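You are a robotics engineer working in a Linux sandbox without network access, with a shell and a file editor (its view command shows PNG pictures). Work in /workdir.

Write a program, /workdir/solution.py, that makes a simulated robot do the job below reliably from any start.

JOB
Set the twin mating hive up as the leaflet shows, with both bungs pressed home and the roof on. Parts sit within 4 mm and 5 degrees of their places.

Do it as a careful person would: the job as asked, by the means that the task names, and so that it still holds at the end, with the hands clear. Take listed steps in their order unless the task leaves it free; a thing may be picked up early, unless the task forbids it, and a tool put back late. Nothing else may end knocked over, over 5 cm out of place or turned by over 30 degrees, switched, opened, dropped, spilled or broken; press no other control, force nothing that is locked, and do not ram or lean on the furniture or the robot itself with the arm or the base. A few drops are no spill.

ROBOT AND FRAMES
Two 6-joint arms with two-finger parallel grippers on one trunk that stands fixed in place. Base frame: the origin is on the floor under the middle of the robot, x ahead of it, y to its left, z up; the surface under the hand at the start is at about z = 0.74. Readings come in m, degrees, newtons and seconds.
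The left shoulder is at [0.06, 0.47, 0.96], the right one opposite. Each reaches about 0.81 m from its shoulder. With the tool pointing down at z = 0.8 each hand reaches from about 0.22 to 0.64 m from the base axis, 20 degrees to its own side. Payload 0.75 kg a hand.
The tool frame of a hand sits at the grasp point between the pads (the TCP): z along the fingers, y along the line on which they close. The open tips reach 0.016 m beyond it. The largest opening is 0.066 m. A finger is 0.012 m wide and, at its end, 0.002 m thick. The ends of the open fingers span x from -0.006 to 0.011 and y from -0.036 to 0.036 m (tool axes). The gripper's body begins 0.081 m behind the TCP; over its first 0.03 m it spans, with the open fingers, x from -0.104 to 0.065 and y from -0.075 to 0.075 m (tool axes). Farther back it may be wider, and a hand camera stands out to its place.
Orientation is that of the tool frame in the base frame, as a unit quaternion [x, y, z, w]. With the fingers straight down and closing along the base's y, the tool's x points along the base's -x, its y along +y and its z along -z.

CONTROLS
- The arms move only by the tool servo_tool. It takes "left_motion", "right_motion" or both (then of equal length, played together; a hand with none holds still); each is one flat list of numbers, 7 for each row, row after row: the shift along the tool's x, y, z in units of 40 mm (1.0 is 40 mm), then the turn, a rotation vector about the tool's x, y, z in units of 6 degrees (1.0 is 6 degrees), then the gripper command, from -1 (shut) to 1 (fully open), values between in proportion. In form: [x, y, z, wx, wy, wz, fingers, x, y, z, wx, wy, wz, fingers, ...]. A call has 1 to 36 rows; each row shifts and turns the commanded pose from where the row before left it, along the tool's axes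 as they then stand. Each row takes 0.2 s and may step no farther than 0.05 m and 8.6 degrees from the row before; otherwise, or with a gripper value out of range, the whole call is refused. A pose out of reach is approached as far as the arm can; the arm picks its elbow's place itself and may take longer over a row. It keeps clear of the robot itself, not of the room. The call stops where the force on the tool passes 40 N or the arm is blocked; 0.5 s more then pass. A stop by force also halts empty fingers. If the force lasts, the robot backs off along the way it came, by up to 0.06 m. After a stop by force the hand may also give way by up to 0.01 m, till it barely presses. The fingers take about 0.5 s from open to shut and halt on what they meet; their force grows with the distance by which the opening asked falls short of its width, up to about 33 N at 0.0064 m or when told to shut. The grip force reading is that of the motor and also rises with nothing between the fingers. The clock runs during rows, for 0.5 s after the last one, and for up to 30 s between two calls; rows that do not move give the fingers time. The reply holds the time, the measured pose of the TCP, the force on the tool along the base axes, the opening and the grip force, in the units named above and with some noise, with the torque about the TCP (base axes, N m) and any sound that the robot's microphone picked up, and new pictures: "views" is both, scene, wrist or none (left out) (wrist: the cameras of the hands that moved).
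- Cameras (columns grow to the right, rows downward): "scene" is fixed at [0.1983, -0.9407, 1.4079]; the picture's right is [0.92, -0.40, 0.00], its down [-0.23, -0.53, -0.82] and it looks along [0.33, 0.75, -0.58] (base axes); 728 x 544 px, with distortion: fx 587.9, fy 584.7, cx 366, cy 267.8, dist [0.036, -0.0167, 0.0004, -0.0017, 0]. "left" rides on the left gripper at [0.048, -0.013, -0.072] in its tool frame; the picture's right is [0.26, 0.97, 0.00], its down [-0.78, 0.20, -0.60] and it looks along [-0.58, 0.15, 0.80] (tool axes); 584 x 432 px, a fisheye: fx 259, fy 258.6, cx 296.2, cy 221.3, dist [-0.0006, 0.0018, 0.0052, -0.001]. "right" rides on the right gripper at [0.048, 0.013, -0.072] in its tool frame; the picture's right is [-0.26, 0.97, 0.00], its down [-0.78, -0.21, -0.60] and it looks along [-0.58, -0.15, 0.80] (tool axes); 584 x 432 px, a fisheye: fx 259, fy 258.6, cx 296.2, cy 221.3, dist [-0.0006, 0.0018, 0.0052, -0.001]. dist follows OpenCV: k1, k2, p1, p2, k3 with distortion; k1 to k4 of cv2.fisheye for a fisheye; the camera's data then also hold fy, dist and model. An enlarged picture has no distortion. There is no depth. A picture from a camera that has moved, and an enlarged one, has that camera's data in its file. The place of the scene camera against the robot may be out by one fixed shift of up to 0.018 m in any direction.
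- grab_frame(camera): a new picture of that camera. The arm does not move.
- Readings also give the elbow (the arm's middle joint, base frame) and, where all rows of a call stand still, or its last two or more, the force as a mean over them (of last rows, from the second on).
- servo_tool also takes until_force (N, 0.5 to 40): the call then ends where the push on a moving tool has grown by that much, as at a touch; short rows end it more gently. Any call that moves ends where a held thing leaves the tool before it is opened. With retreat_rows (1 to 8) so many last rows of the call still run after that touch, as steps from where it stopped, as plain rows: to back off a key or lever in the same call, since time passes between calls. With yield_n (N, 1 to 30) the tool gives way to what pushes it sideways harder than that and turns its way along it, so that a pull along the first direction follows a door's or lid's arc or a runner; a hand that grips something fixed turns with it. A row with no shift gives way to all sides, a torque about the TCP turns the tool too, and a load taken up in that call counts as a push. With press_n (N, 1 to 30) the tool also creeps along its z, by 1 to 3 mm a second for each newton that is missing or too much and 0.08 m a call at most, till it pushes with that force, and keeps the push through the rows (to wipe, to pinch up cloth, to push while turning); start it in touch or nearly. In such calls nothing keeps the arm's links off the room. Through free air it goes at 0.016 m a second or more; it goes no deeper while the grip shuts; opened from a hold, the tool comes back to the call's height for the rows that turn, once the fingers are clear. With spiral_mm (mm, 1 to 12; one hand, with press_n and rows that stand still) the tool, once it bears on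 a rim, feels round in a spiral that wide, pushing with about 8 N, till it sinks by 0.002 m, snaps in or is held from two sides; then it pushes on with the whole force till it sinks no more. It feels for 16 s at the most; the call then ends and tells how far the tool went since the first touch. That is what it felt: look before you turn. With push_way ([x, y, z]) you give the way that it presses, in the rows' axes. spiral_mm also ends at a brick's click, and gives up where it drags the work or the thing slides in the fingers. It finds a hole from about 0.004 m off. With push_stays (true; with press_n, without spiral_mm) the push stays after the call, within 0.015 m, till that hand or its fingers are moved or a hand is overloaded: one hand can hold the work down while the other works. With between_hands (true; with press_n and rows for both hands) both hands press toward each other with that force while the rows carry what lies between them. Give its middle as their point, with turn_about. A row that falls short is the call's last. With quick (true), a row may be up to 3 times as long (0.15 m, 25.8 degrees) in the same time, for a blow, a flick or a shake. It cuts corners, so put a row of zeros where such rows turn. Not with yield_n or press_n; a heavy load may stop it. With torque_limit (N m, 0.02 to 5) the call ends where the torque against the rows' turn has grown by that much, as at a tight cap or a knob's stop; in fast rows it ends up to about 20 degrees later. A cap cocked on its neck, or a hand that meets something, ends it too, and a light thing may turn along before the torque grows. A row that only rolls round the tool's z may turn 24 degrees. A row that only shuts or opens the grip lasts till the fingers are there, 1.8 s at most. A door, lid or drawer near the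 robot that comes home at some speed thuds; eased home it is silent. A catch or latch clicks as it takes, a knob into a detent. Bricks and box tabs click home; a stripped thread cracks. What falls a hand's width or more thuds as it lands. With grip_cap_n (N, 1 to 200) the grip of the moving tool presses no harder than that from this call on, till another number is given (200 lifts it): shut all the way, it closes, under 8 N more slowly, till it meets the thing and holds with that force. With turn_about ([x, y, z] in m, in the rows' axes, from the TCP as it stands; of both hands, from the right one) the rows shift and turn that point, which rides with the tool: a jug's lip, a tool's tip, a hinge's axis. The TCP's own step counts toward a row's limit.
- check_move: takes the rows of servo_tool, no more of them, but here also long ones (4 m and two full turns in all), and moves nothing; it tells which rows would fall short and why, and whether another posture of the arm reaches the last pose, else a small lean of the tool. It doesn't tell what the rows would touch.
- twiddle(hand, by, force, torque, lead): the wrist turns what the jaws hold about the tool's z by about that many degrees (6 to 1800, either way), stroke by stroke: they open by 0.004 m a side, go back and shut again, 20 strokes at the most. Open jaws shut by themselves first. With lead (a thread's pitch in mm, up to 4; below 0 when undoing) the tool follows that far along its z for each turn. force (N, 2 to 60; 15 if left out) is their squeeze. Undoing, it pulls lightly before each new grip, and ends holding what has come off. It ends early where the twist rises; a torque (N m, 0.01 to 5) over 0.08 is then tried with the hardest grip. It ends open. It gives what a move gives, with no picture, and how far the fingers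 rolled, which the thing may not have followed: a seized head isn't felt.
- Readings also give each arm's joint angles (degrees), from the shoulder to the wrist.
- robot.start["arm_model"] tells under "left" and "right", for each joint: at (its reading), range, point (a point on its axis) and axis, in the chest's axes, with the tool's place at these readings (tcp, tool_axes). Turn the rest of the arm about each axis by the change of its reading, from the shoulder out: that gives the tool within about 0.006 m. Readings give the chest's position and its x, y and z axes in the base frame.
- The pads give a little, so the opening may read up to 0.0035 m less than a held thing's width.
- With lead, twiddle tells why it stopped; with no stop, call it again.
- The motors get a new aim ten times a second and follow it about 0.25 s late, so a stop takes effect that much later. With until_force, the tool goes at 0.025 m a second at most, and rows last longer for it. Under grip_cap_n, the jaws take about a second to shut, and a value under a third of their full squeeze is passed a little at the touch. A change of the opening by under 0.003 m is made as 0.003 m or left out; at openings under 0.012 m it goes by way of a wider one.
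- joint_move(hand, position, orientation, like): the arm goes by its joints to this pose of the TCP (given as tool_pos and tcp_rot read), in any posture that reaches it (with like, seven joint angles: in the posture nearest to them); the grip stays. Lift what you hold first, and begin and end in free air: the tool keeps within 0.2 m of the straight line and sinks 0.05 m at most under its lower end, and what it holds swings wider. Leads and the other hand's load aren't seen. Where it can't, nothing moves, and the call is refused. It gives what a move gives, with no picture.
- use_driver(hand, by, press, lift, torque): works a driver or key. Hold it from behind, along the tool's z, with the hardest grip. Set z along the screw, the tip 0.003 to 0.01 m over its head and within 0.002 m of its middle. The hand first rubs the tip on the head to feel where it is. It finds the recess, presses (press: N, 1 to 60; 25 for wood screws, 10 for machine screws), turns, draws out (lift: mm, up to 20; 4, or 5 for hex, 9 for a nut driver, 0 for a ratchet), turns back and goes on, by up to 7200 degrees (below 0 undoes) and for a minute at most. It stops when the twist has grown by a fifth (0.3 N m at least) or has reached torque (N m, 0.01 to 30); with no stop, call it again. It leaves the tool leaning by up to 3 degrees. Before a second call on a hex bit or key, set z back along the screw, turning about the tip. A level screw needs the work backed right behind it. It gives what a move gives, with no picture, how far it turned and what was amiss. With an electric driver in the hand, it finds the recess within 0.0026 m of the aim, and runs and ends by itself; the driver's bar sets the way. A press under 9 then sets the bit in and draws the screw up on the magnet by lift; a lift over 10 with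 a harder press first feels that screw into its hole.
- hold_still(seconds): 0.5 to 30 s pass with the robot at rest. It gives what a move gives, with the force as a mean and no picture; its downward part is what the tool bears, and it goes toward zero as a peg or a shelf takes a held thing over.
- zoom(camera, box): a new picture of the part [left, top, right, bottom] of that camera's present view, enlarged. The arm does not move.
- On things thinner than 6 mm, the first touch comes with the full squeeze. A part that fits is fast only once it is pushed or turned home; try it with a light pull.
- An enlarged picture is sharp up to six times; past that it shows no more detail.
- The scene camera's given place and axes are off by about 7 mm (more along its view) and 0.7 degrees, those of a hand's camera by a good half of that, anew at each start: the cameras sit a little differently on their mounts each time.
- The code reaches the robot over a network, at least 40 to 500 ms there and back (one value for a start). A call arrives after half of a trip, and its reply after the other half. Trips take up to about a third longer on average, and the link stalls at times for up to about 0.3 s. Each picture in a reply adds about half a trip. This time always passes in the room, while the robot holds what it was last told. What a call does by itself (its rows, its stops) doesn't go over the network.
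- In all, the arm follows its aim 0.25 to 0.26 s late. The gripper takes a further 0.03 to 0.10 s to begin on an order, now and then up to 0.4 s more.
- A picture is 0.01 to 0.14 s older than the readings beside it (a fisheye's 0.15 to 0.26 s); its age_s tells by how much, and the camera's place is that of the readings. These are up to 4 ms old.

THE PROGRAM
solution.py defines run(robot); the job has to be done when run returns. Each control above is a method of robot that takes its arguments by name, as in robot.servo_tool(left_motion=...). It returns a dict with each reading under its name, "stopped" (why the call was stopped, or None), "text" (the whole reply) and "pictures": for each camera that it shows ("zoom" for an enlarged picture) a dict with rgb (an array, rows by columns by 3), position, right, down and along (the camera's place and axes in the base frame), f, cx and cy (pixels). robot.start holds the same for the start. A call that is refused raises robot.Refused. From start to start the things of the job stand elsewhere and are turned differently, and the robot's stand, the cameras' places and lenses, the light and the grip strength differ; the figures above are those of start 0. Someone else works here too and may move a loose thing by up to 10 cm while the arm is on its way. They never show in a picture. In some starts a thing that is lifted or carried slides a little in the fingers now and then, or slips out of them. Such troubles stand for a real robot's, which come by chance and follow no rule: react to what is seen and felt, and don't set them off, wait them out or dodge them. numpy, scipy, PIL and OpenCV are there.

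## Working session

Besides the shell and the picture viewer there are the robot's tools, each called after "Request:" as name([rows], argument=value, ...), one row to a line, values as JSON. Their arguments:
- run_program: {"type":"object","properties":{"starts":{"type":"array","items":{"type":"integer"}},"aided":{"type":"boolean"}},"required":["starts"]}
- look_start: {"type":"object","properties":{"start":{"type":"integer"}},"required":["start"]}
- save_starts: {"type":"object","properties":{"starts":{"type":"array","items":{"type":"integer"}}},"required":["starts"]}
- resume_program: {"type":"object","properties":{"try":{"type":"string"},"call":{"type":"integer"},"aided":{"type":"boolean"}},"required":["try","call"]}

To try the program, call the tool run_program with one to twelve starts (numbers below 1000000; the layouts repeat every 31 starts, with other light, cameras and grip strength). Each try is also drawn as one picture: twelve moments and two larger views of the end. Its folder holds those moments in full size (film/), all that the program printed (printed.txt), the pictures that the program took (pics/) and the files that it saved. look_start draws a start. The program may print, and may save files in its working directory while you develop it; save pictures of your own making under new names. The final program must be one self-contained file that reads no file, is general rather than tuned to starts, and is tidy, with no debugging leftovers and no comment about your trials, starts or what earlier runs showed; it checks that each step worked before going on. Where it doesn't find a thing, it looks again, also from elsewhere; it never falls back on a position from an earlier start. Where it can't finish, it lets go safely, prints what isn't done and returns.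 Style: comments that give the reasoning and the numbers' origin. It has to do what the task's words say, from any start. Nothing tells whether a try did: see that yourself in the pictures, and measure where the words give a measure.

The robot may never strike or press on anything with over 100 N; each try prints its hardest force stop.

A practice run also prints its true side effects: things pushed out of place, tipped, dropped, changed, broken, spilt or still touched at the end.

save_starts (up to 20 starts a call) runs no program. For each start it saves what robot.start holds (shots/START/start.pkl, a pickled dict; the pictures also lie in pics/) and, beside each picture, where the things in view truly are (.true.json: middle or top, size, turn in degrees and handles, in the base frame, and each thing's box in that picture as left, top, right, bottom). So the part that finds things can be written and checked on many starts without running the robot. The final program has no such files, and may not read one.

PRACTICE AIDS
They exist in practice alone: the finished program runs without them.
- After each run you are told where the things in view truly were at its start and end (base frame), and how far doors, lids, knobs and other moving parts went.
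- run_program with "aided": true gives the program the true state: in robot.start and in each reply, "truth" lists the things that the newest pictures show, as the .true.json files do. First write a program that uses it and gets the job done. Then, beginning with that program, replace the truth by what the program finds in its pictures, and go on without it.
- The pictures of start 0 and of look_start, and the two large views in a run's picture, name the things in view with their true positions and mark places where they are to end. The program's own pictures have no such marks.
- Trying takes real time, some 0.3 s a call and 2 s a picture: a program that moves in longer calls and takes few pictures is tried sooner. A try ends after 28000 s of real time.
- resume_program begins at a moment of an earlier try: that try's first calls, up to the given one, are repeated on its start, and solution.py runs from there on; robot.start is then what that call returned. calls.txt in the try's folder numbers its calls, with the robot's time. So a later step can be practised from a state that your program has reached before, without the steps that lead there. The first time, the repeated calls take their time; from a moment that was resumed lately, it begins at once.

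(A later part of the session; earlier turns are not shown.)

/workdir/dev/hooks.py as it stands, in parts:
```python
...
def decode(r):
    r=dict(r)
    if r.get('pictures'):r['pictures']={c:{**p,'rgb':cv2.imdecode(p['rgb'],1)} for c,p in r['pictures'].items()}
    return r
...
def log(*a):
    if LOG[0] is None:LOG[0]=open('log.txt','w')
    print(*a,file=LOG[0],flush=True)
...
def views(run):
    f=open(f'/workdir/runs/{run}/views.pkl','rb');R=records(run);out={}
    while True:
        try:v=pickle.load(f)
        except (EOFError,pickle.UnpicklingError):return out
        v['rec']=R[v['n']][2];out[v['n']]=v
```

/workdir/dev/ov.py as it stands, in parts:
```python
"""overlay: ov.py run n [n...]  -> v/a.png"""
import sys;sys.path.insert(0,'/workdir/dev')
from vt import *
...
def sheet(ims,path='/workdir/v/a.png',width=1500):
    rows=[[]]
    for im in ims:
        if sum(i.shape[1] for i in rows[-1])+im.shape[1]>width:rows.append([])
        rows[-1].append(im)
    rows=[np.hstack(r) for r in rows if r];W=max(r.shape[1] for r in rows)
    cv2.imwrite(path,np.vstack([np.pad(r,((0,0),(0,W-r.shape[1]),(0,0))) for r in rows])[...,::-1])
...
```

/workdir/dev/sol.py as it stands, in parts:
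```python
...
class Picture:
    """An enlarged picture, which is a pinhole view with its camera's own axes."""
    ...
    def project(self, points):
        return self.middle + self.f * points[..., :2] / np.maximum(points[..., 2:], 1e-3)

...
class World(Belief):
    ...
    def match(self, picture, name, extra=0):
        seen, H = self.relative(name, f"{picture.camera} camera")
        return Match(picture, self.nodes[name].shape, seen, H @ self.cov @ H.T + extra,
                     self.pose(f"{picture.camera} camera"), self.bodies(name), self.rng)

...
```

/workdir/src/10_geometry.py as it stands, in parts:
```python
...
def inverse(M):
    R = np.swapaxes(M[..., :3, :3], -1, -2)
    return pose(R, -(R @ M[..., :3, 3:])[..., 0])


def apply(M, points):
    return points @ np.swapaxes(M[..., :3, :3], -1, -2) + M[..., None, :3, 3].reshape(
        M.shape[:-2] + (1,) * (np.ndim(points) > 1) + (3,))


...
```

```bash
cd /workdir && cat src/85_fitting.py src/90_job.py
```

```text
# ---------------------------------------------------------------------------------------------
# Setting the parts into the hive.
# ---------------------------------------------------------------------------------------------

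# Each part has a narrows on its way down: the height over its seat at which it would first touch,
# the height by which it is through, the level of the edge that has to enter, and how exactly that
# is lined up (mm).
NARROWS = {"divider": (105, 92, 0, 0.8), "feeder": (13, 8, 73, 1), "frame": (13, 8, 83, 1), "slide": (32, 3, 0, 0.8),
           "cover": (4.5, 2, 0, 1), "bung": (6, 3.2, 0, 0.8), "roof": (17, 3, 0, 1.2)}
SETTING_ROOM = 0.009    # plans leave room for the fingers to open this much, about twice what they need
PRESSES = 3             # how often a bung is pressed without a snap


def sweep(offset, radius):
    """Shifts that lead to a place and twice round it."""
    angles = np.linspace(0, 4 * np.pi, 17)[1:, None] if radius else np.zeros((3, 1))
    circle = np.c_[np.cos(angles), np.sin(angles), 0 * angles] * radius * np.minimum(angles / np.pi, 1)
    return np.vstack([np.outer([1 / 3, 2 / 3, 1], offset), offset + circle, offset])


class Fitter(Handler):
    def __init__(self, robot):
        super().__init__(robot)
        self.regrasps, self.presses, self.snapped = collections.Counter(), collections.Counter(), set()

    # ---- choosing ----

    def setting_costs(self, hand, kind, tools, openings, names, loose=(), leeway=0.0):
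        """For each hold the cost of its best free seat, and that seat."""
        # Any turn of a bung is as good as another: its holds cover them all, a single hold needs them all.
        turns = likenesses(kind)[:1 if kind == "bung" and len(tools) > 1 else None]
        seats = [Seat(base, local @ turned) for base, local in self.free_seats(kind) for turned in turns]
        places = [shift(z=DROP[kind]) @ self.seat_pose(seat) for seat in seats]
        costs = np.array([self.rate(hand, M @ tools, openings, HOVER[kind], names, loose, leeway) for M in places])
        return costs.min(0), [seats[index] for index in costs.argmin(0)]

    def values(self, kind, loose=()):
        """For each hand and hold: what it still costs to get a part into a seat; and the best such setting."""
        grips, values, settings = self.grips[kind], {}, []
        names = [name for name in self.around() if kind_of(name) != kind or name in self.seated]
        tools, openings = grips.tools[grips.fit], grips.widths[grips.fit] + SETTING_ROOM
        for hand in HANDS:
            values[hand] = np.full(len(grips.tools), np.inf)
            costs, seats = self.setting_costs(hand, kind, tools, openings, names, loose)
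            values[hand][grips.fit], best = costs, np.argmin(costs)
            settings.append((costs[best], self.seat_pose(seats[best]) @ tools[best], openings[best]))
        if kind == "bung":
            values = {hand: np.resize(value.reshape(len(likenesses(kind)), -1).min(0), len(value))
                      for hand, value in values.items()}
        # It may be handed over up to twice.
        for _ in range(2):
            passed = {hand: (grips.passing_costs + values[OTHER_HAND[hand]] + grips.costs).min(1) for hand in HANDS}
            values = {hand: np.minimum(values[hand], passed[hand]) for hand in HANDS}
        return values, min(settings, key=lambda setting: setting[0])

    def regrasp_costs(self, name, tools, values):
        """What it costs to go on from some holds by putting a part down on the bench first."""
        grips, costs = self.grips[kind_of(name)], np.full(len(tools), np.inf)
        for tilt in RESTS.get(kind_of(name), ()):
            M = lying(self.nodes[name].shape, turn(0, tilt * DEG))
            onward = min((value + grips.costs)[grips.off_bench(M)].min() for value in values.values())
            costs = np.minimum(costs, onward + np.maximum(-clearance(M @ tools, grips.probes, []), 0) / (3 * MM))
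        # The bench may have no spot that helps, so this way is trusted less each time.
        return costs + REGRASP + 6 * self.regrasps[name]

    def fetch(self, kind):
        """Takes a part of a kind, or something that is in its way; False if no hand can reach its seats."""
        values, (cost, *_) = self.values(kind)
        if not np.isfinite(cost):
            cost, tool, opening = self.values(kind, self.loose())[1]
            blockers = self.in_the_way(tool, opening, self.loose())
            if not np.isfinite(cost) or not blockers:
                return False
            self.pick_up_any(blockers)
            return True
        names, plans = [name for name in self.unseated() if kind_of(name) == kind], []
        # One that lies amiss in the hive comes first.
        amiss = [name for name in names if self.in_hive(name)]
        for name in amiss or names:
            regrasps = self.regrasp_costs(name, self.grips[kind].tools, values)
            onward = {hand: np.minimum(values[hand], regrasps) for hand in HANDS}
            plans.append(self.plan_taking(name, onward, self.loose(name)))
        self.pick_up(min(plans, key=lambda plan: plan.cost))
        return True

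    def deliver(self, hand):
        """Sets a held part in its seat, or else brings it into a better hold."""
        arm = self.arms[hand]
        kind, held = kind_of(arm.load), inverse(self.nodes[arm.load].local)
        # A hold never comes out quite as planned, so it is judged more mildly than plans are.
        (cost,), (seat,) = self.setting_costs(hand, kind, held[None], arm.width + 3 * MM, self.around(), leeway=3 * DEG)
        cost += 9 * arm.attempts
        if cost > 8:
            values = self.values(kind)[0]
            passing, (regrasp,) = self.passing_costs(hand, values), self.regrasp_costs(arm.load, held[None], values)
            if passing.min() < min(cost - 3, regrasp):
                return self.pass_on(hand, passing)
            if regrasp < cost or not np.isfinite(cost):
                self.regrasps[arm.load] += 1
                return self.put_down(hand, values)
        arm.attempts += 1
        self.set_in(hand, arm.load, seat)

    # ---- setting ----

    def off_seat(self, name, seat, M=None):
        """How far a part's middle lies off a seat, and its turn; a bung may be turned any way about its axis."""
        M, centre = inverse(self.pose(seat.base)) @ (self.pose(name) if M is None else M), self.nodes[name].shape.centre
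        turned = Rotation.from_matrix(M[:3, :3] @ seat.local[:3, :3].T).as_rotvec()
        return apply(M, centre) - apply(seat.local, centre), turned * [1, 1, kind_of(name) != "bung"]

    def watch(self, hand, name, seat, scene=False):
        """Looks at a held part and its seat together; through the scene camera too where the part hides its seat."""
        bases = sorted({"hive", seat.base}, reverse=True)
        if not self.inspect(hand, name, *bases)["hive"]:
            self.miss_none({"hive": self.look("scene", [*bases, name], self.corners(name, "hive"))["hive"]})
        elif scene:
            self.look("scene", [*bases, name], self.corners(name))
        if np.linalg.norm(self.off_seat(name, seat)[1]) > 13 * DEG:
            raise Trouble(f"the {name} has turned in the fingers")

    def aim(self, name, seat, height):
        M = shift(z=height) @ self.seat_pose(seat)
        if kind_of(name) == "slide":
            # A slide is lined up a little off the wall.  It then leans its lower edge on the wall,
            # which leads it into the 4 mm slot, and it comes upright as it goes in.
            lean = np.interp(height / MM, (12, 28), (0, 5))
            nearer = np.interp(height / MM, (12, 28, 36, 41), (0, 2, 2, -2.5))
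            M = M @ pose(turn(0, lean * DEG), nearer * MM * Y_AXIS)
        return M @ inverse(self.nodes[name].local)

    def line_up(self, hand, name, seat, height, point, within):
        """Moves and looks in turn until a look finds nothing more to correct."""
        for attempt in range(4):
            self.settle(hand, self.aim(name, seat, height), within, point=point)
            self.watch(hand, name, seat, scene=not attempt)
            if self.settle(hand, self.aim(name, seat, height), 1.4 * within, point=point, tries=0, height=7 * MM):
                return

    def lower(self, hand, name, seat, touch, through, point):
        """Lowers a part through a narrows in short steps; if it catches, pushes lightly and sways it into place."""
        def height():
            return self.miss(hand, self.aim(name, seat, 0), point)[0][2]

        self.glide(hand, self.aim(name, seat, min(touch + 4 * MM, height() - 2 * MM)), CREEP, point)
        self.glide(hand, self.aim(name, seat, max(touch - 4 * MM, 0)), CREEP, point)
        self.anchor(hand)
        stalls = 0
        for _ in range(10):
            before = height()
            if before < through or stalls == 3:
                break
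            if before < touch - 2.5 * MM and not stalls:
                lower = max(through - 3.5 * MM, before - 9 * MM)
                self.glide(hand, self.aim(name, seat, lower), CREEP, point, afresh=True)
            else:
                # Under the push the hand follows sideways by only about three quarters.
                off = self.miss(hand, self.aim(name, seat, before), point)[0] * [1, 1, 0]
                self.press(hand, 2, sway=sweep(-1.3 * off, (0, 2, 3.5)[stalls] * MM))
            stalls = 0 if height() < before - 1.2 * MM else stalls + 1
        return height() < through

    def set_in(self, hand, name, seat):
        kind, self.heard = kind_of(name), ""
        self.rest(OTHER_HAND[hand])
        self.travel(hand, self.aim(name, seat, HOVER[kind]))
        self.watch(hand, name, seat)
        touch, through, level, within = np.array(NARROWS[kind]) * MM
        if DROP[kind]:
            # Up to its lugs a hanging part has 8 mm of room all round.
            self.settle(hand, self.aim(name, seat, HOVER[kind]), 3 * MM, height=0.015)
        for _ in range(3):
            point = apply(self.nodes[name].local, level * UP)
            self.line_up(hand, name, seat, touch + LINE_UP, point, within)
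            sunk = self.lower(hand, name, seat, touch, through, point)
            # The hand also sinks where the part turns between the fingers instead of going in.
            self.watch(hand, name, seat, scene=True)
            off, turned = self.off_seat(name, seat)
            highest = off[2] + 0.6 * np.linalg.norm(turned[:2]) * self.nodes[name].shape.radius
            if highest < through + (3 if sunk else 1) * MM:
                break
        else:
            raise Trouble(f"the {name} does not go in")
        if kind == "divider":
            for height in (0.06, 0.03, 0.008):
                self.glide(hand, self.aim(name, seat, height), CREEP, afresh=True)
            self.press(hand, 4, rows=8)
        # Beside a hanging part that has sunk right home, a finger could wedge as it opens.
        for _ in range(3):
            short = DROP[kind] - self.off_seat(name, seat)[0][2]
            if DROP[kind] and short > DROP[kind] / 2:
                self.glide(hand, shift(z=short) @ self.pose(hand), CREEP)
        self.presses[name] = 0
        self.snapped.discard(name)
        self.assume_seated(name, seat)
        self.let_go(hand, seat.base)
        self.note_snap(name)

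    def note_snap(self, name):
        if "snap" in self.heard:
            self.snapped.add(name)

    def press_home(self, name):
        """Pushes on the middle of a bung with shut fingers, as upright as either arm can hold them."""
        tools = leaning(self.rng, 3000) @ pose(p=-FINGERTIP)
        tools[:, :3, 3] += apply(self.pose(name), self.nodes[name].shape.high * UP)
        costs = {hand: self.rate(hand, tools, 0, 0.03, self.around(name)) + 25 * (1 + tools[:, 2, 2])
                 + 0.3 * gap(self.pose(hand), tools)[1] for hand in HANDS}
        hand, self.heard = min(HANDS, key=lambda hand: costs[hand].min()), ""
        if np.isinf(costs[hand].min()):
            raise Trouble(f"no hand can press the {name}")
        self.touch_down(hand, name, inverse(self.pose(name)) @ tools[np.argmin(costs[hand])])
        self.presses[name] += 1
        self.unchecked.append(name)
        try:
            self.bear_down(hand, 30)        # the firmest push that such a fit may need
        finally:
            self.note_snap(name)
        self.nudge(hand, 0.03 * UP)
        self.set_opening(hand, 0.05)

    # ---- checking ----

    def fits(self, name, seat, M=None):
        """The job allows 4 mm and 5 degrees; the rest is left for the error of seeing."""
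        off, turned = self.off_seat(name, seat, M)
        return np.linalg.norm(off) < 3.6 * MM and abs(off[2]) < 3 * MM and np.linalg.norm(turned) < 4 * DEG

    def vote(self, picture, name, seat):
        """1 if a picture shows a part in its seat, -1 if it shows it elsewhere or not at all, 0 if it cannot tell."""
        self.add(name, seat.base, seat.local, SEATED_PLAY, self.nodes[name].shape)
        there = self.match(picture, name)
        if there.count < 25:
            return 0
        # What hangs in the hive does not roll; only its shaded sides would seem to say so.
        play = spread(3, [0.3, 3, 3]) if kind_of(name) in ("divider", "feeder", "frame") else FREE_PLAY
        other = max((self.match(picture, name, scale * play) for scale in (1, 4)),
                    key=lambda match: match.score if match.count > 0.6 * there.count else -np.inf)
        # A freer fit always scores a little better, so it counts only if the seat leaves edges unexplained.
        better = there.support < 0.85 and other.count > 0.6 * there.count and other.score > there.score + 0.4
        best = other if better else there
        if best.support < SURE:
            return -int(there.count > 60)
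        return (1 if best.support > 0.6 else 0) if self.fits(name, seat, best.view @ best.seen) else -1

    def check_seat(self, name):
        """Looks whether a part sits right; where the first pictures do not agree that it does, a close view decides."""
        seat, left, pictures, votes = self.seated[name], self.nodes[name].local, [], []

        def consult(camera):
            pictures.append(self.shoot(camera, self.corners(name) if camera == "scene" else None))
            self.track(pictures[-1], "hive")
            if seat.base != "hive":
                self.track(pictures[-1], seat.base)
            votes.append(self.vote(pictures[-1], name, seat))

        for camera in (*(hand for hand in HANDS if not self.at_rest(hand)), "scene"):
            consult(camera)
        if min(votes) < 0 or not any(votes):
            self.miss_none(self.look("scene", ["hive"], self.corners("hive")))
            hand = self.close_up(name)
            if hand:
                consult(hand)
                votes[-1] *= 1.5
        good = sum(votes) + 2 * (name in self.snapped) >= 0
        self.add(name, seat.base, *((seat.local, SEATED_PLAY) if good else (left, FREE_PLAY)), self.nodes[name].shape)
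        self.nodes[name].play = SEATED_PLAY if good else FREE_PLAY
        seen = [self.track(picture, name) for picture, vote in zip(pictures, votes) if vote > 0 or not good]
        self.unseat(name)
        if good:
            self.seated[name] = seat
        else:
            self.miss_none({name: any(seen)})
            raise Trouble(f"the {name} does not sit right")

    def audit(self, kinds):
        """Looks again at parts that were set before; any that seems amiss is then checked."""
        picture = self.shoot("scene", self.corners("hive"))
        self.miss_none({"hive": self.track(picture, "hive")})
        self.unchecked += [name for name, seat in self.seated.items() if kind_of(name) in kinds
                           and (self.track(picture, name) is False or not self.fits(name, seat))]


# ---------------------------------------------------------------------------------------------
# The job.  Each step is chosen afresh from what is believed, so after any trouble the program
# only has to get its hands clear and its belief right again.
# ---------------------------------------------------------------------------------------------

PATIENCE = 40           # steps without a part more in its seat
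# Before these parts hide them, and at the end, the parts that may have shifted since are looked at again.
AUDITS = {"cover": ("feeder", "frame"), "roof": ("cover", "bung"), None: ("slide", "roof")}


class Builder(Siter):
    def __init__(self, robot):
        super().__init__(robot)
        self.sited, self.audits = False, dict(AUDITS)
        # A plan that finds no choice at all ends in one of the last two.
        self.mishaps = Trouble, robot.Refused, ValueError, LookupError

    def next_kind(self):
        return next((kind for kind in SEATS if self.free_seats(kind)), None)

    def needed(self):
        return [name for name in self.missing if name not in (*ROUGH, "slide stand")]

    def step(self):
        """Does the next thing that is to be done; False once there is none."""
        holder, needed = next((hand for hand in HANDS if self.arms[hand].load), None), self.needed()
        unpressed = [name for name in self.seated
                     if kind_of(name) == "bung" and name not in self.snapped and self.presses[name] < PRESSES]
        if needed and not (holder and "hive" in self.things):
            self.seek(needed)
            if self.needed():
                raise Trouble(f"the {self.needed()[0]} is nowhere to be seen")
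        elif holder and self.sited and kind_of(self.arms[holder].load) == self.next_kind():
            self.deliver(holder)
        elif holder:
            self.put_down(holder)
        elif self.unconfirmed:
            self.confirm(next(iter(self.unconfirmed)))
        elif self.unchecked:
            self.check_seat(self.unchecked[0])
        elif unpressed:
            self.press_home(unpressed[0])
        elif self.next_kind() in self.audits:
            for hand in HANDS:
                self.rest(hand)
            self.audit(self.audits.pop(self.next_kind()))
        elif self.next_kind():
            self.keep_clear = []
            self.review([name for name in self.unseated() if name not in FIXTURES])
            if not self.needed():
                self.sited = self.fetch(self.next_kind()) if self.sited else not self.move_hive()
        else:
            return False
        return True

    def refit(self, hand):
        """Finds a thing again that has turned or slid between the fingers."""
        name = self.arms[hand].load
        node, picture, about = self.nodes[name], self.shoot(hand), pose(p=PINCH)
        held, guesses = node.local, []
        for angle in sorted(np.arange(-100, 101, 20) * DEG, key=abs):
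            node.local = about @ pose(turn(1, angle)) @ inverse(about) @ held
            match = self.match(picture, name, 6 * node.play)
            if match.count >= 25 and match.support > SURE:
                guesses.append((match.score - 0.2 * abs(angle), match))
        node.local = held
        if guesses:
            match = max(guesses, key=lambda guess: guess[0])[1]
            node.local = self.nodes[f"{hand} camera"].local @ match.seen
            self.loosen(name, 4 * node.play)
            self.absorb(name, match)
        return bool(guesses)

    def recover(self):
        """Gets the hands clear of everything, and finds out what they still hold."""
        self.note(self.robot.hold_still(seconds=0.6))
        for hand, arm in sorted(self.arms.items(), key=lambda item: item[1].load is not None):
            with contextlib.suppress(*self.mishaps):
                if arm.load and not self.holds(hand):
                    name, arm.load = arm.load, None
                    self.attach(name, None)
                    self.lose(name)
                if arm.load == "hive":
                    self.let_go(hand)
                elif arm.load:
                    known = self.look(hand, [arm.load])[arm.load] is not False or self.refit(hand)
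                    self.nudge(hand, UP * (self.lift_for(arm.load) if "hive" in self.things else RIM * MM))
                    if not known:
                        self.put_down_blind(hand)
                elif not self.at_rest(hand):
                    self.withdraw(hand, max(arm.opening + 0.01, FULL_OPENING * (arm.fingers + 1) / 2))

    def work(self):
        """Goes on step by step until the job is done or stops getting on; returns what was last amiss."""
        best, idle, amiss = 0, 0, None
        while idle < PATIENCE:
            try:
                if not self.step():
                    return None
            except self.mishaps as trouble:
                amiss, idle = str(trouble), idle + 2
                self.recover()
            best, idle = max(best, len(self.seated)), 0 if len(self.seated) > best else idle + 1
        return amiss or "the work did not get on"

    def finish(self):
        """Leaves nothing in the hands and the hands clear."""
        for hand, arm in self.arms.items():
            with contextlib.suppress(*self.mishaps):
                if arm.load:
                    self.put_down(hand)
            # Failing that, the thing is set down on whatever is under it.
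            with contextlib.suppress(*self.mishaps):
                if arm.load:
                    for _ in range(4):
                        self.press(hand, 2, rows=30)
                    self.let_go(hand)
            with contextlib.suppress(*self.mishaps):
                self.rest(hand)


def run(robot):
    builder = Builder(robot)
    builder.survey()
    amiss = builder.work()
    builder.finish()
    if amiss:
        left = [kind for kind in SEATS if not builder.all_seated(kind)]
        print(f"Not done: {amiss}.  Still to be set: {', '.join(left) or 'nothing'}.")
    for name in builder.seated:
        if kind_of(name) == "bung" and name not in builder.snapped:
            print(f"Not sure: {name} was not heard to snap home.")
```

```bash
cd /workdir && dev/seg 034_start30 431 535 "SET|TROUBLE|watch|press|CHECK|STOP|LETGO|REACH|vote" | cut -c1-200 | head -70; ls runs/034_start28/film
```

```text
REACH #431 left slide 2 pinch(0 -14 47) w12 tilt42
CHECKPOINT 444 step  real 1805 cpu 134
SET left slide 2 (60 -72 10) t=1046
  watch #447 slide 2 off(-5.7 -19.9 55.4)(-0.6 -2.1 0.2) sd(1 TRUE
  watch #455 slide 2 off(1.3 -6.6 38.7)(4.9 -0.5 -0.5) sd(1.0 TRUE
  watch #462 slide 2 off(-6.0 -6.5 39.2)(4.9 -0.4 -0.2) sd(0. TRUE
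  watch #465 slide 2 off(0.4 -6.0 40.6)(4.8 -0.3 -0.1) sd(0.9 TRUE
  watch #470 slide 2 off(0.3 -6.1 40.9)(4.9 -0.2 -0.2) sd(0.8 TRUE
    press(2,) swayTrue
    press(2,) swayTrue
  watch #478 slide 2 off(-8.0 -5.1 27.9)(2.3 -0.3 -0.7) sd(0. TRUE
  watch #486 slide 2 off(1.3 -5.9 37.8)(4.9 -0.6 0.2) sd(0.7  TRUE
  watch #489 slide 2 off(0.2 -5.6 39.5)(5.1 0.1 -0.2) sd(0.7  TRUE
    press(2,) swayTrue
    press(2,) swayTrue
    press(2,) swayTrue
    press(2,) swayTrue
  watch #500 slide 2 off(-7.4 -3.9 23.0)(1.4 0.8 -0.2) sd(0.7 TRUE
  watch #504 slide 2 off(-0.2 -4.9 39.8)(4.9 -0.5 0.2) sd(0.7 TRUE
    press(2,) swayTrue
  watch #514 slide 2 off(3.6 -1.6 -0.9)(0.3 -0.4 0.4) sd(0.7  TRUE
 LETGO #514 q(-73 51 59 19 57 134) F(-6 7 14) w11.0
TROUBLE #515 the left arm stopped: row 1 (row 1: the arm can't take that pose from this posture; short by 0.0 m and 3.0 degrees)
CHECKPOINT 519 step  real 2141 cpu 138
   vote #520 left slide 2 -1 s0.64/0.63 n209 s0.67/1.03 n224 s0.67/0.95 n225
   vote #521 scene slide 2 0 s0.63/0.43 n450 s0.87/1.91 n430 s0.00/-inf n0
   vote #526 left slide 2 0 s0.58/0.28 n130 s0.61/0.40 n119 s0.62/0.43 n122
TROUBLE #526 the slide 2 does not sit right
CHECKPOINT 530 step  real 2172 cpu 139
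REACH #533 right slide 2 pinch(0 -14 47) w12 tilt10
00_0s.png
01_38s.png
02_80s.png
03_145s.png
04_223s.png
05_322s.png
06_493s.png
07_692s.png
08_905s.png
09_1056s.png
10_1248s.png
11_1405s.png
```

View /workdir/runs/034_start47/film.png

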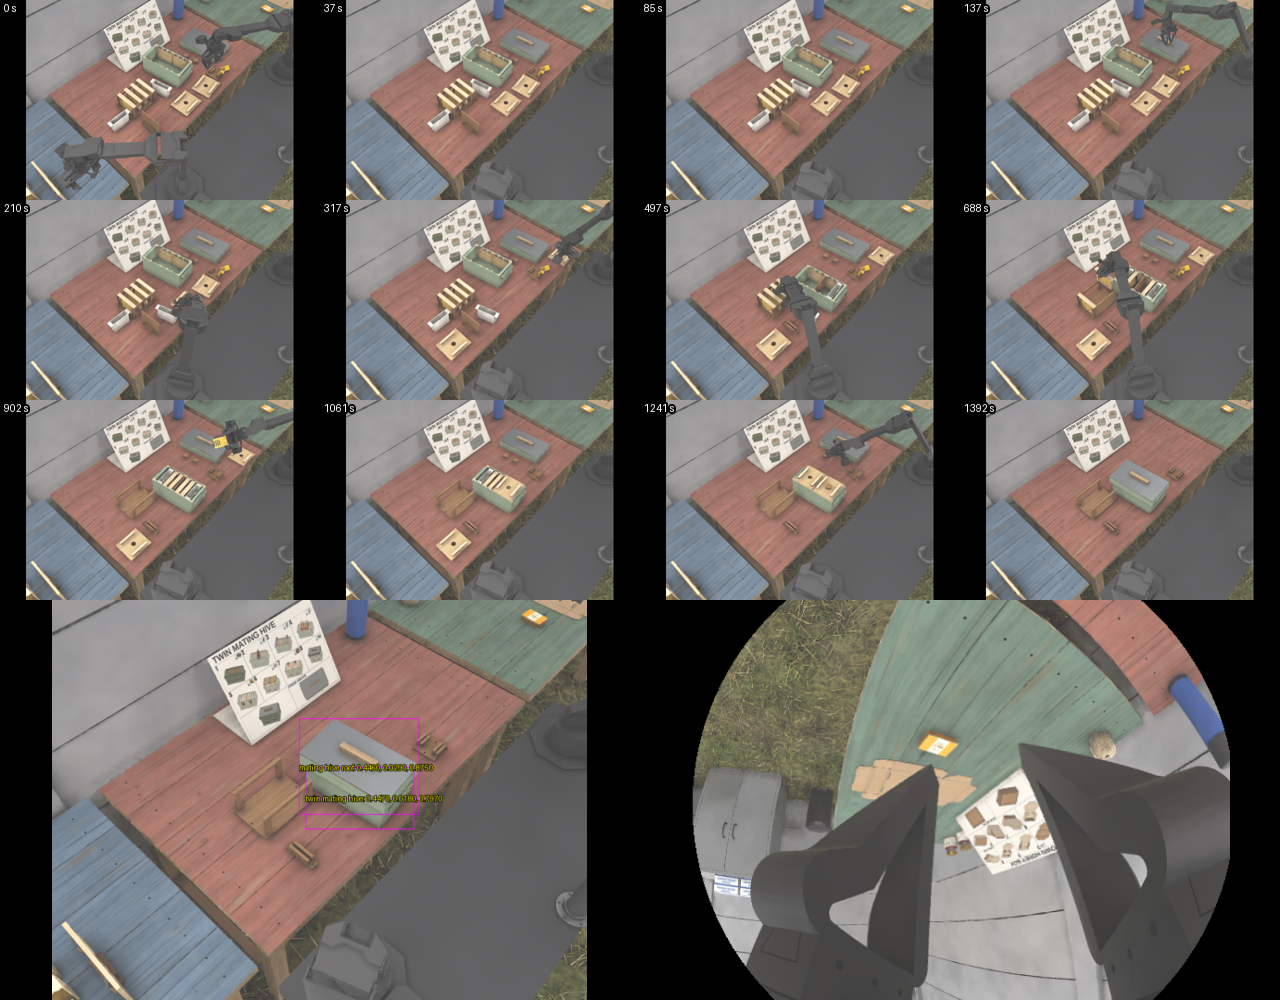

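```bash
cd /workdir && cat > dev/slides.py <<'E'
"""slides.py RUN... : the last hand-camera vote pictures of each slide -> v/a.png"""
import sys,re;sys.path.insert(0,'/workdir/dev')
from ov import *
ims=[]
for run in sys.argv[1:]:
    last={}
    for l in open(f'/workdir/runs/{run}/log.txt'):
        m=re.match(r'\s*vote #(\d+) (left|right) (slide \d) 1',l)
        if m:last[m[3]]=int(m[1])
        if 'CHECK ' in l and 'slide' in l:print(run,l.strip()[:70])
    V=views(run)
    for name,n in last.items():
        v=V[n];d=decode(v['rec'])['pictures']['zoom'];pic=Picture(d,v['cam'])
        c=pic.project(apply(inverse(v['V'])@v['things']['hive'],np.array([[s*.06,-.075,.035] for s in(-1,1)])))
        p=pic.project(apply(inverse(v['V'])@v['things'][name],np.array([[0,0,.025]])))[0]
        r=int(d['rgb'].shape[0]*.22);x,y=np.clip(p,r,np.array(d['rgb'].shape[1::-1])-r).astype(int)
        im=cv2.resize(np.clip(d['rgb'][y-r:y+r,x-r:x+r]*1.3,0,255).astype(np.uint8),(360,360),interpolation=cv2.INTER_CUBIC)
        cv2.putText(im,f"{run} {name} #{n}",(4,14),0,.5,(255,255,255),1);ims.append(im)
sheet(ims)
E
cd dev && python slides.py 034_start28 034_start29 034_start47
```

```text
034_start28 CHECK #423 slide 1 off(0.1 -0.4 -0.6)(0.9 -0.3 -0.3) sd(0.4 0.3 0.6)(0
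034_start28 CHECK #477 slide 2 off(-0.2 -0.4 -0.5)(0.9 0.7 0.1) sd(0.4 0.3 0.5)(0.
034_start29 CHECK #385 slide 1 off(-0.5 -0.1 -0.4)(0.8 -0.3 -0.4) sd(0.3 0.5 0.5)(
034_start29 CHECK #432 slide 2 off(-0.2 0.1 -0.5)(0.5 0.4 0.5) sd(0.3 0.4 0.5)(0.2
034_start47 CHECK #415 slide 2 off(-0.3 -0.5 -0.4)(1.2 -0.1 -0.1) sd(0.4 0.3 0.6)(
034_start47 CHECK #477 slide 1 off(0.3 -0.3 -0.8)(0.7 0.2 0.0) sd(0.4 0.3 0.6)(0.3
```

View /workdir/v/a.png

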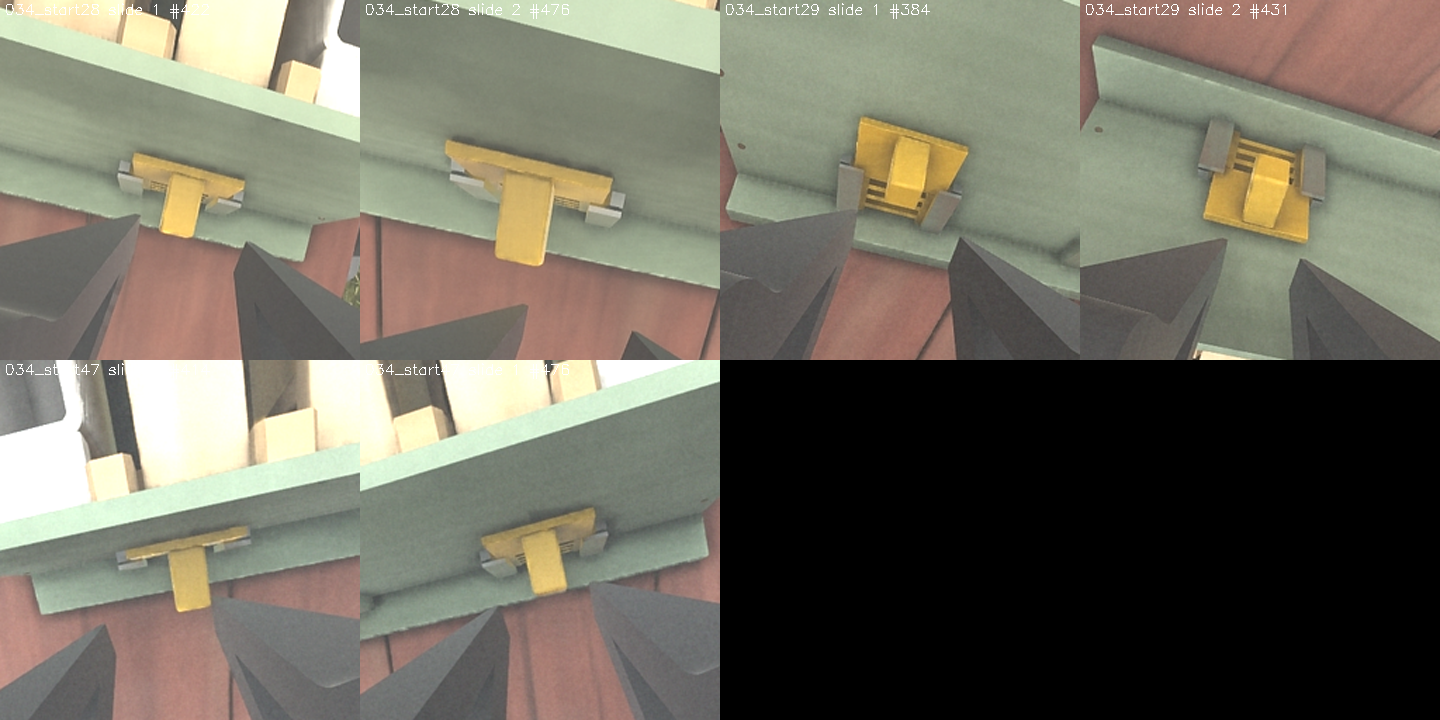

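```bash
cd /workdir && cat src/20_shapes.py src/30_arms.py
```

```text
# ---------------------------------------------------------------------------------------------
# The things' shapes, as unions of convex pieces.  All sizes are in mm; they were measured by
# fitting the pieces' edges to enlarged pictures taken from several sides.
# ---------------------------------------------------------------------------------------------

TABLE_Z = 0.74
# The bench's edges shift against the robot by some centimetres; it surely covers this much.
SURE_BENCH = np.array([[0.26, -0.6], [0.92, 0.52]])
BENCH, GREEN, WOOD, BROWN, CORK, WAX, WHITE, YELLOW, SLATE, METAL, DARK, OTHER, BLUE = range(13)


def block(x0, x1, y0, y1, z0, z1, paint, bevel=(0, 0)):
    """A box; bevel takes so much off its top at x0 and at x1, and twice as much off its sides."""
    side = [(x0, z0), (x1, z0), (x0, z1 - 2 * bevel[0]), (x0 + bevel[0], z1),
            (x1, z1 - 2 * bevel[1]), (x1 - bevel[1], z1)]
    return prism(side, y0, y1, paint)


def prism(outline, y0, y1, paint):
    """A convex outline in x and z, drawn out along y."""
    return [(np.array([(x, y, z) for x, z in outline for y in (y0, y1)], float), paint)]


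def drum(rings, paint, sides=24):
    """A round piece from its (radius, height) rings."""
    angles = np.arange(sides) * 2 * np.pi / sides
    return [(np.array([(r * np.cos(a), r * np.sin(a), z) for r, z in rings for a in angles]), paint)]


def mirrored(pieces, axes):
    """The pieces together with their mirror images along the named axes."""
    for axis in axes:
        flip = np.where(np.arange(3) == "xyz".index(axis), -1, 1)
        pieces = pieces + [(corners * flip, paint) for corners, paint in pieces]
    return pieces


def shifted(pieces, x=0, y=0, z=0):
    return [(corners + [x, y, z], paint) for corners, paint in pieces]


class Shape:
    """Convex pieces, prepared for ray casting, for edge matching and for distance queries."""

    def __init__(self, pieces, solid=None, edges=None):
        planes, owner, paints, spans = [], [], [], []
        for index, (corners, paint) in enumerate(pieces):
            hull = ConvexHull(corners)
            faces = hull.equations[np.unique(hull.equations.round(4) + 0.0, axis=0, return_index=True)[1]]
            corners = corners[hull.vertices]
            on = abs(corners @ faces[:, :3].T + faces[:, 3]) < 1e-3
            # Two corners that share two faces span an edge.
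            spans += [sorted((tuple(corners[i]), tuple(corners[j])))
                      for i, j in zip(*np.nonzero(np.triu(on.astype(int) @ on.T >= 2, 1)))]
            planes.append(faces)
            owner += [index] * len(faces)
            paints += [paint] * len(faces)
        planes = np.vstack(planes)
        self.normals, self.offsets = planes[:, :3], -planes[:, 3] * MM
        self.owner, self.paints = np.array(owner), np.array(paints)
        self.starts = np.flatnonzero(np.diff(self.owner, prepend=-1))

        # Every edge gets a point each millimetre; those buried between pieces can never be seen.
        points, tangents = [np.zeros((0, 3))], [np.zeros((0, 3))]
        for a, b in np.array(spans if edges is None else edges):
            count = max(1, round(np.linalg.norm(b - a)))
            points.append(a + np.outer((np.arange(count) + 0.5) / count, b - a))
            tangents.append(np.tile(unit(b - a), (count, 1)))
        points, tangents = np.vstack(points), np.vstack(tangents)
        across = unit(np.cross(tangents, [0.48, 0.6, 0.64]))
        ring = [np.cos(a) * across + np.sin(a) * np.cross(tangents, across) for a in np.arange(8) * np.pi / 4]
        exposed = ~np.all([self.contains((points + 0.2 * d) * MM) for d in ring], axis=0)
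        keep = np.sort(np.unique(points[exposed].round(1), axis=0, return_index=True)[1])
        self.points, self.tangents = points[exposed][keep] * MM, tangents[exposed][keep]
        # Golden-ratio ranks: the points below any rank lie evenly along every edge.
        self.ranks = np.arange(len(keep)) * 0.6180339887 % 1

        # Probes, some 20 mm apart along the edges, stand for the thing where it may bump into others.
        probes = [np.linspace(a, b, 2 + int(np.linalg.norm(b - a) / 20)) for a, b in np.array(spans)]
        self.probes = np.unique(np.vstack(probes).round(1), axis=0) * MM

        # Samples lie inside the pieces, the more in one the larger it is.
        rng, sizes = np.random.default_rng(0), np.array([ConvexHull(corners).area for corners, _ in pieces])
        self.samples = np.array([rng.dirichlet(np.full(len(pieces[i][0]), 2 / len(pieces[i][0]))) @ pieces[i][0] * MM
                                 for i in rng.choice(len(pieces), 80, p=sizes / sizes.sum())])

        self.pieces = pieces
        every = np.vstack([corners for corners, _ in pieces]) * MM
        hull = ConvexHull(every)
        self.hull = every[hull.vertices]
        # It lies steady on those facets of its hull over which its weight hangs; likelier on the larger ones.
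        volumes = [ConvexHull(corners).volume for corners, _ in pieces]
        weight = np.average([corners.mean(0) * MM for corners, _ in pieces], 0, volumes)
        triangles, ups = every[hull.simplices] - weight, -hull.equations[:, :3]
        areas = np.einsum("ijk,ik->ij", np.cross(triangles, np.roll(triangles, 1, 1)), ups)
        steady = abs(areas.sum(1)) > 0.999 * abs(areas).sum(1)
        odds = (ups[steady] @ ups.T > 0.999) @ abs(areas.sum(1))
        level = unit(triangles[:, 1] - triangles[:, 0])
        self.rests, self.rest_odds = np.stack([level, np.cross(ups, level), ups], 1)[steady], odds / odds.sum()
        self.low, self.high = every.min(0), every.max(0)
        self.centre, self.radius = (self.low + self.high) / 2, np.linalg.norm(self.high - self.low) / 2
        self.corners = np.array(list(itertools.product(*zip(self.low, self.high))))
        solid = [corners * MM for corners, _ in solid or pieces]
        self.box_middles = np.array([(c.max(0) + c.min(0)) / 2 for c in solid], np.float32)
        self.box_halves = np.array([(c.max(0) - c.min(0)) / 2 for c in solid], np.float32)

    def contains(self, points):
        outside = points @ self.normals.T - self.offsets
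        return (np.maximum.reduceat(outside, self.starts, axis=1) < 0).any(1)

    def cast(self, origin, rays):
        """Inverse distance (0 for a miss) and face of the first hit of rays from one origin.

        The inverse distance to a plane is linear in the ray, so one product gives them all: a
        ray is inside a piece behind its last front plane and before its first back plane.
        """
        room = self.offsets - self.normals @ origin
        room[abs(room) < 1e-9] = 1e-9
        front = room < 0
        seen = np.add.reduceat(front, self.starts)[self.owner] > 0
        slopes = (self.normals / room[:, None]).astype(np.float32)
        rays = rays.astype(np.float32).T
        faces, backs = np.flatnonzero(front), np.flatnonzero(~front & seen)
        if not len(faces):
            return np.zeros(rays.shape[1]), np.zeros(rays.shape[1], int)
        first = np.flatnonzero(np.diff(self.owner[faces], prepend=-1))
        back_first = np.flatnonzero(np.diff(self.owner[backs], prepend=-1))
        entries, exits = slopes[faces] @ rays, slopes[backs] @ rays
        best, face = np.zeros(rays.shape[1], np.float32), np.zeros(rays.shape[1], int)
        for a, b, c, d in zip(first, [*first[1:], len(faces)], back_first, [*back_first[1:], len(backs)]):
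            enter = entries[a:b].min(0)
            hit = np.flatnonzero((enter > best) & (enter > exits[c:d].max(0)))
            best[hit], face[hit] = enter[hit], faces[a + entries[a:b, hit].argmin(0)]
        return best, face

    def distance(self, points):
        """Distance of points from the thing's solid boxes; negative inside."""
        best = np.full(len(points), np.inf, np.float32)
        points = np.ascontiguousarray(points.T, np.float32)
        for middle, half in zip(self.box_middles, self.box_halves):
            beyond = abs(points - middle[:, None]) - half[:, None]
            outside = np.sqrt((np.maximum(beyond, 0) ** 2).sum(0))
            np.minimum(best, outside + np.minimum(beyond.max(0), 0), out=best)
        return best


# The hive's frame: x along its length, the front with the entrances towards -y, z = 0 below.
FRAME_SLOTS, FEEDER_SLOTS = (-59, -24, 24, 59), (-95.5, 95.5)
ENTRANCES, COVER_PLACES = (-60, 60), (-62.5, 62.5)
FLOOR, LEDGE, RIM = 10, 102, 115
# Things that come on a stand are looked for together with it.
GROUPS = {"full rack": [("rack", (0, 0, 0))] + [("frame", (0, y, 14)) for y in (-72, -24, 24, 72)],
          "standing divider": [("divider stand", (0, 0, 0)), ("divider", (0, 0, 8))]}


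def make_shapes():
    runner = block(21, 26, -76, -72, FLOOR, 42, METAL) + block(16, 26, -78.5, -76, FLOOR, 42, METAL)
    liner = (block(3.5, 134, 60, 67, FLOOR, LEDGE, WOOD) + block(111.5, 134, 60, 67, LEDGE, RIM, WOOD, (2, 0))
             + sum((block(a, b, 60, 67, LEDGE, RIM, WOOD, (2, 2))
                    for a, b in ((3.5, 12), (36, 47), (71, 79.5))), []))
    floor = block(-134, 134, -92, 72, 0, FLOOR, GREEN)
    ends = mirrored(block(122, 134, -60, 60, FLOOR, RIM, GREEN) + block(134, 149, -60, 60, 86, 100, GREEN), "x")
    hive = Shape(
        floor + ends + mirrored(liner, "xy") + mirrored(shifted(mirrored(runner, "x"), ENTRANCES[1]), "x")
        + mirrored(block(-134, 134, 67, 72, FLOOR, RIM, GREEN) + block(-3.5, 3.5, 64, 67, FLOOR, RIM, WOOD), "y"),
        floor + ends + mirrored(block(-134, 134, 60, 72, FLOOR, RIM, GREEN), "y")
        + mirrored(shifted(mirrored(block(16, 26, -78.5, -72, FLOOR, 42, METAL), "x"), ENTRANCES[1]), "x"))

    top_bar = block(-66, 66, -11, 11, 83, 90, WOOD)
    frame = Shape(top_bar + block(-46, 46, -7, 7, 0, 6, WOOD) + block(-46, 46, -0.8, 0.8, 6, 83, WAX)
                  + mirrored(block(46, 52, -9, 9, 0, 83, WOOD), "x"))

    lugs = mirrored(block(52, 66, -15, 15, 73, 80, WHITE), "x")
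    feeder = Shape(lugs + block(-52, 52, -16, 16, 0, 2.5, WHITE)
                   + mirrored(block(-52, 52, 13.5, 16, 2.5, 80, WHITE), "y")
                   + mirrored(block(49.5, 52, -13.5, 13.5, 2.5, 80, WHITE), "x"),
                   lugs + block(-52, 52, -16, 16, 0, 80, WHITE))

    # The slide's back lies in y = 0; its tab stands out towards -y.
    tab = block(-6, 6, -23.3, -3, 37, 55, YELLOW)
    slide = Shape(tab + block(-20, 20, -3, 0, 26, 55, YELLOW)
                  + mirrored(prism([(13, 0), (18, 0), (20, 2), (20, 26), (13, 26)], -3, 0, YELLOW), "x")
                  + sum((block(-13, 13, -3, 0, z, z + 3.1, YELLOW) for z in (4.3, 11.55, 18.8)), []),
                  tab + block(-20, 20, -3, 0, 0, 55, YELLOW))

    board = block(-61.2, 61.2, -70.5, 70.5, 4.5, 10, WOOD) + mirrored(
        block(40, 52, -50, 50, 10, 23.5, WOOD) + block(48.5, 56.5, -58, 58, 0, 4.5, WOOD), "x")
    shapes = {
        "hive": hive, "frame": frame, "feeder": feeder, "slide": slide,
        "divider": Shape(block(-63.5, 63.5, -3, 3, 0, 104, BROWN)),
        "cover": Shape(board + drum([(12.5, 9.9), (12.5, 10.05)], BROWN), board),
        "bung": Shape(drum([(11.5, 0), (12, 6)], CORK) + drum([(17.5, 6), (17.5, 19)], CORK)),
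        "roof": Shape(block(-145, 145, -83, 83, 0, 46, GREEN) + block(-145, 145, -83, 83, 46, 47, SLATE)
                      + block(-60, 60, -10, 10, 47, 69, WOOD)),
        "rack": Shape(block(-69, 69, -98, 98, 0, 8, BROWN) + mirrored(block(56, 68, 74, 90, 8, 84, BROWN), "xy")
                      + mirrored(block(56, 68, -90, 90, 84, 97, BROWN), "x")),
        "divider stand": Shape(block(-50, 50, -12, 12, 0, 8, BROWN)
                               + mirrored(block(-35, 35, 3.5, 11.5, 8, 28.5, BROWN), "y")),
        "slide stand": Shape(block(-41, 41, -39, 39, 0, 8, BROWN) + mirrored(
            block(19, 28, -22, 22, 8, 28.5, BROWN) + block(32.5, 41, -22, 22, 8, 28.5, BROWN), "x")),
        "leaflet": Shape(prism([(0, 2), (150, 266), (153, 264), (4, 2)], -203, 203, WHITE)
                         + block(0, 195, -203, 203, 0, 2, WHITE),
                         sum((block(15 * i, 195, -203, 203, 0, 26.6 * (i + 1), WHITE) for i in range(10)), [])),
        "flask": Shape(drum([(38, 0), (38, 190), (32, 204)], BLUE) + drum([(33, 204), (33, 258)], DARK)),
    }
    for whole, parts in GROUPS.items():
        shapes[whole] = Shape(sum((shifted(shapes[kind].pieces, *place) for kind, place in parts), []))
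    return shapes


# ---------------------------------------------------------------------------------------------
# The arms.  Lengths and ranges are those of robot.start["arm_model"]; the six angles here are
# waist, shoulder, elbow, forearm roll, wrist bend and wrist roll, with the same signs on both
# sides.  The hand's sizes come from its description and from its outline in the pictures.
# ---------------------------------------------------------------------------------------------

HANDS = ("left", "right")
SIDE = {"left": -1, "right": 1}
OTHER_HAND = {"left": "right", "right": "left"}
UPPER_ARM, FOREARM, HAND_LENGTH = np.array([0.05955, 0, 0.3]), 0.3, 0.1997
JOINT_AXES = (2, 1, 1, 2, 1, 2)
# The elbow stays clear of the stretched arm and the wrist clear of the straight one: at both the
# robot cannot follow small steps.
LOWEST, HIGHEST = np.radians([-150, -95, 28, -165, 10, -168]), np.radians([150, 68.5, 165, 165, 120, 168])
FULL_OPENING = 0.066
PINCH = np.array([4.6, 0, 12.0]) * MM       # the middle of the fingertips' pads, in the tool frame
FINGERTIP = np.array([4.6, 0, 15.5]) * MM


def shoulder(hand):
    return np.array([0.06, -0.47 * SIDE[hand], 0.96])


def from_shoulders(points):
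    """How far points lie from the nearer shoulder, as seen from above."""
    return np.min([np.linalg.norm((points - shoulder(hand))[:, :2], axis=1) for hand in HANDS], axis=0)


def links(angles, hand):
    """The frames behind each of the six joints and, last, the tool's."""
    angles = np.asarray(angles, float)
    steps = (shoulder(hand), np.zeros(3), UPPER_ARM, FOREARM * UP, np.zeros(3), np.zeros(3))
    frames, M = [], np.eye(4)
    for joint, step in enumerate(steps):
        M = M @ pose(turn(JOINT_AXES[joint], angles[..., joint]), step)
        frames.append(M)
    return frames + [M @ shift(z=HAND_LENGTH)]


def forward(angles, hand):
    return links(angles, hand)[-1]


def solve(tool, hand):
    """Joint angles for tool poses: elbow up, wrist bent downwards.  Too far a pose gives a straight arm."""
    wrist = tool[..., :3, 3] - tool[..., :3, 2] * HAND_LENGTH - shoulder(hand)
    upper, crook = np.linalg.norm(UPPER_ARM), np.arctan2(UPPER_ARM[0], UPPER_ARM[2])
    bend = np.arccos(np.clip(((wrist ** 2).sum(-1) - upper ** 2 - FOREARM ** 2) / (2 * upper * FOREARM), -1, 1))
    waist = np.arctan2(wrist[..., 1], wrist[..., 0])
    lean = (np.arctan2(np.hypot(wrist[..., 0], wrist[..., 1]), wrist[..., 2])
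            - np.arctan2(FOREARM * np.sin(bend), upper + FOREARM * np.cos(bend)) - crook)
    W = np.swapaxes(turn(2, waist) @ turn(1, lean + bend + crook), -1, -2) @ tool[..., :3, :3]
    return np.stack([waist, lean, bend + crook, np.arctan2(W[..., 1, 2], W[..., 0, 2]),
                     np.arccos(np.clip(W[..., 2, 2], -1, 1)), np.arctan2(W[..., 2, 1], -W[..., 2, 0])], -1)


def jacobian(angles, hand):
    """The tool's small motion, in its own axes, for a small turn of each joint."""
    frames = links(angles, hand)
    back = inverse(frames[-1])
    return np.stack([adjoint(back @ M)[:, 3 + axis] for M, axis in zip(frames, JOINT_AXES)], 1)


def levers(angles, hand):
    """The lever that the hand's weight has about each joint."""
    frames = links(angles, hand)
    return np.array([np.cross(frames[6][:3, 3] - M[:3, 3], -UP) @ M[:3, axis] for M, axis in zip(frames, JOINT_AXES)])


def make_robot_shapes():
    """A finger has y = 0 at its pad and grows outwards.  Only its three measured outlines are matched."""
    a, b, c, e = np.array([(9.69, 0.25, 15.52), (-0.37, -0.11, 14.68), (-19.62, 5.12, -40), (15.5, 14.61, -15)])
    blade = [(np.array([a, b, c, e, (9, 2, 14), (-0.4, 2, 14), (-19.6, 25, -40), (17, 6, -40), (17, 25, -40)]), DARK)]
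    knuckle = block(-20, 19, 6, 36, -75, -24, DARK)
    steps = block(-3, 11, 0, 5, 7, 15.5, DARK) + block(-7, 13, 0, 9, -3, 7, DARK) + block(-14, 17, 0, 18, -24, -3, DARK)
    shapes = {}
    for side in (-1, 1):
        flip = np.array([1, side, 1])
        outlines = [(p * flip, (p + (q - p) * share) * flip) for p, q, share in ((a, b, 1), (b, c, 0.7), (a, e, 0.8))]
        seen, solid = ([(corners * flip, paint) for corners, paint in part + knuckle] for part in (blade, steps))
        shapes[side] = Shape(seen, solid, outlines)
        # The fingers go into narrow gaps, so their tapering ends get a probe every 5 mm of each edge.
        taper = Shape([(blade[0][0] * flip, DARK)])
        near_tip = taper.points[(taper.ranks < 0.2) & (taper.points[:, 2] > -22 * MM)]
        shapes[side].probes = np.vstack([shapes[side].probes, near_tip])
    shapes["palm"] = Shape(block(-35, 35, -77, 77, -105, -75, DARK) + block(-106, -30, -25, 25, -140, -81, DARK)
                           + block(-38, 38, -38, 38, -235, -105, DARK), edges=[])
    shapes["camera"] = Shape(prism([(40, -70), (56, -66), (68, -82), (60, -100), (35, -100)], -28, 28, DARK), edges=[])
    shapes["forearm"] = Shape(block(-28, 28, -40, 40, -320, 10, DARK), edges=[])
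    shapes["upper arm"] = Shape(block(-28, 28, -45, 45, 0, 325, DARK) + block(28, 80, -45, 45, 270, 325, DARK)
                                + block(-60, 60, -65, 65, -60, 50, DARK), edges=[])
    # The plate and the two pedestals, as large as check_move shows the robot to shun them.
    shapes["mount"] = Shape(block(-100, 178, -600, 600, 700, 850, DARK)
                            + mirrored(block(-52, 172, 358, 582, 850, 935, DARK), "y"), edges=[])
    return shapes


def wrist_reach(angles):
    """How far out the wrist is from the waist's axis."""
    return (UPPER_ARM[0] * np.cos(angles[..., 1]) + UPPER_ARM[2] * np.sin(angles[..., 1])
            + FOREARM * np.sin(angles[..., 1] + angles[..., 2]))


def strain(angles, leeway=0.0):
    """How awkward postures are: 0 well inside the joints' ranges, some units near their ends, infinite beyond."""
    room = np.minimum(angles - LOWEST, HIGHEST - angles)
    cost = (np.maximum(1 - room / (18 * DEG), 0) ** 2).sum(-1) * 3
    # The wrist keeps off the arm's own pedestal.
    return np.where((room > -leeway).all(-1) & (wrist_reach(angles) > 0.17), cost, np.inf)


FAR = 0.03      # clearance beyond this is not told apart


def clearances(frames, probes, obstacles):
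    """For the bench and each obstacle, and for each of a stack of poses: how far the probes stay off.

    Each probe has x, y, z and a margin of its own.
    """
    points = apply(frames, probes[:, :3]).astype(np.float32)
    rooms = [(np.minimum(points[..., 2] - TABLE_Z, FAR) - probes[:, 3]).min(-1)]
    for shape, M in obstacles:
        local = (points - M[:3, 3].astype(np.float32)) @ M[:3, :3].astype(np.float32)
        near = ((local > shape.low - FAR) & (local < shape.high + FAR)).all(-1)
        room = np.full(near.shape, FAR, np.float32)
        room[near] = np.minimum(shape.distance(local[near]), FAR)
        rooms.append((room - probes[:, 3]).min(-1))
    return np.array(rooms)


def clearance(frames, probes, obstacles):
    return clearances(frames, probes, obstacles).min(0)


# Seen from above, a thing is told by how far it reaches in each of these directions.
COMPASS = turn(2, np.arange(144) * np.pi / 72)[:, :, 0].astype(np.float32)


def footprint(points):
    return (points.astype(np.float32) @ COMPASS.T).max(-2)


def ground_gap(a, b):
    """The gap between two footprints; negative where they overlap."""
    return -(a + np.roll(b, len(COMPASS) // 2, -1)).min(-1)
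```

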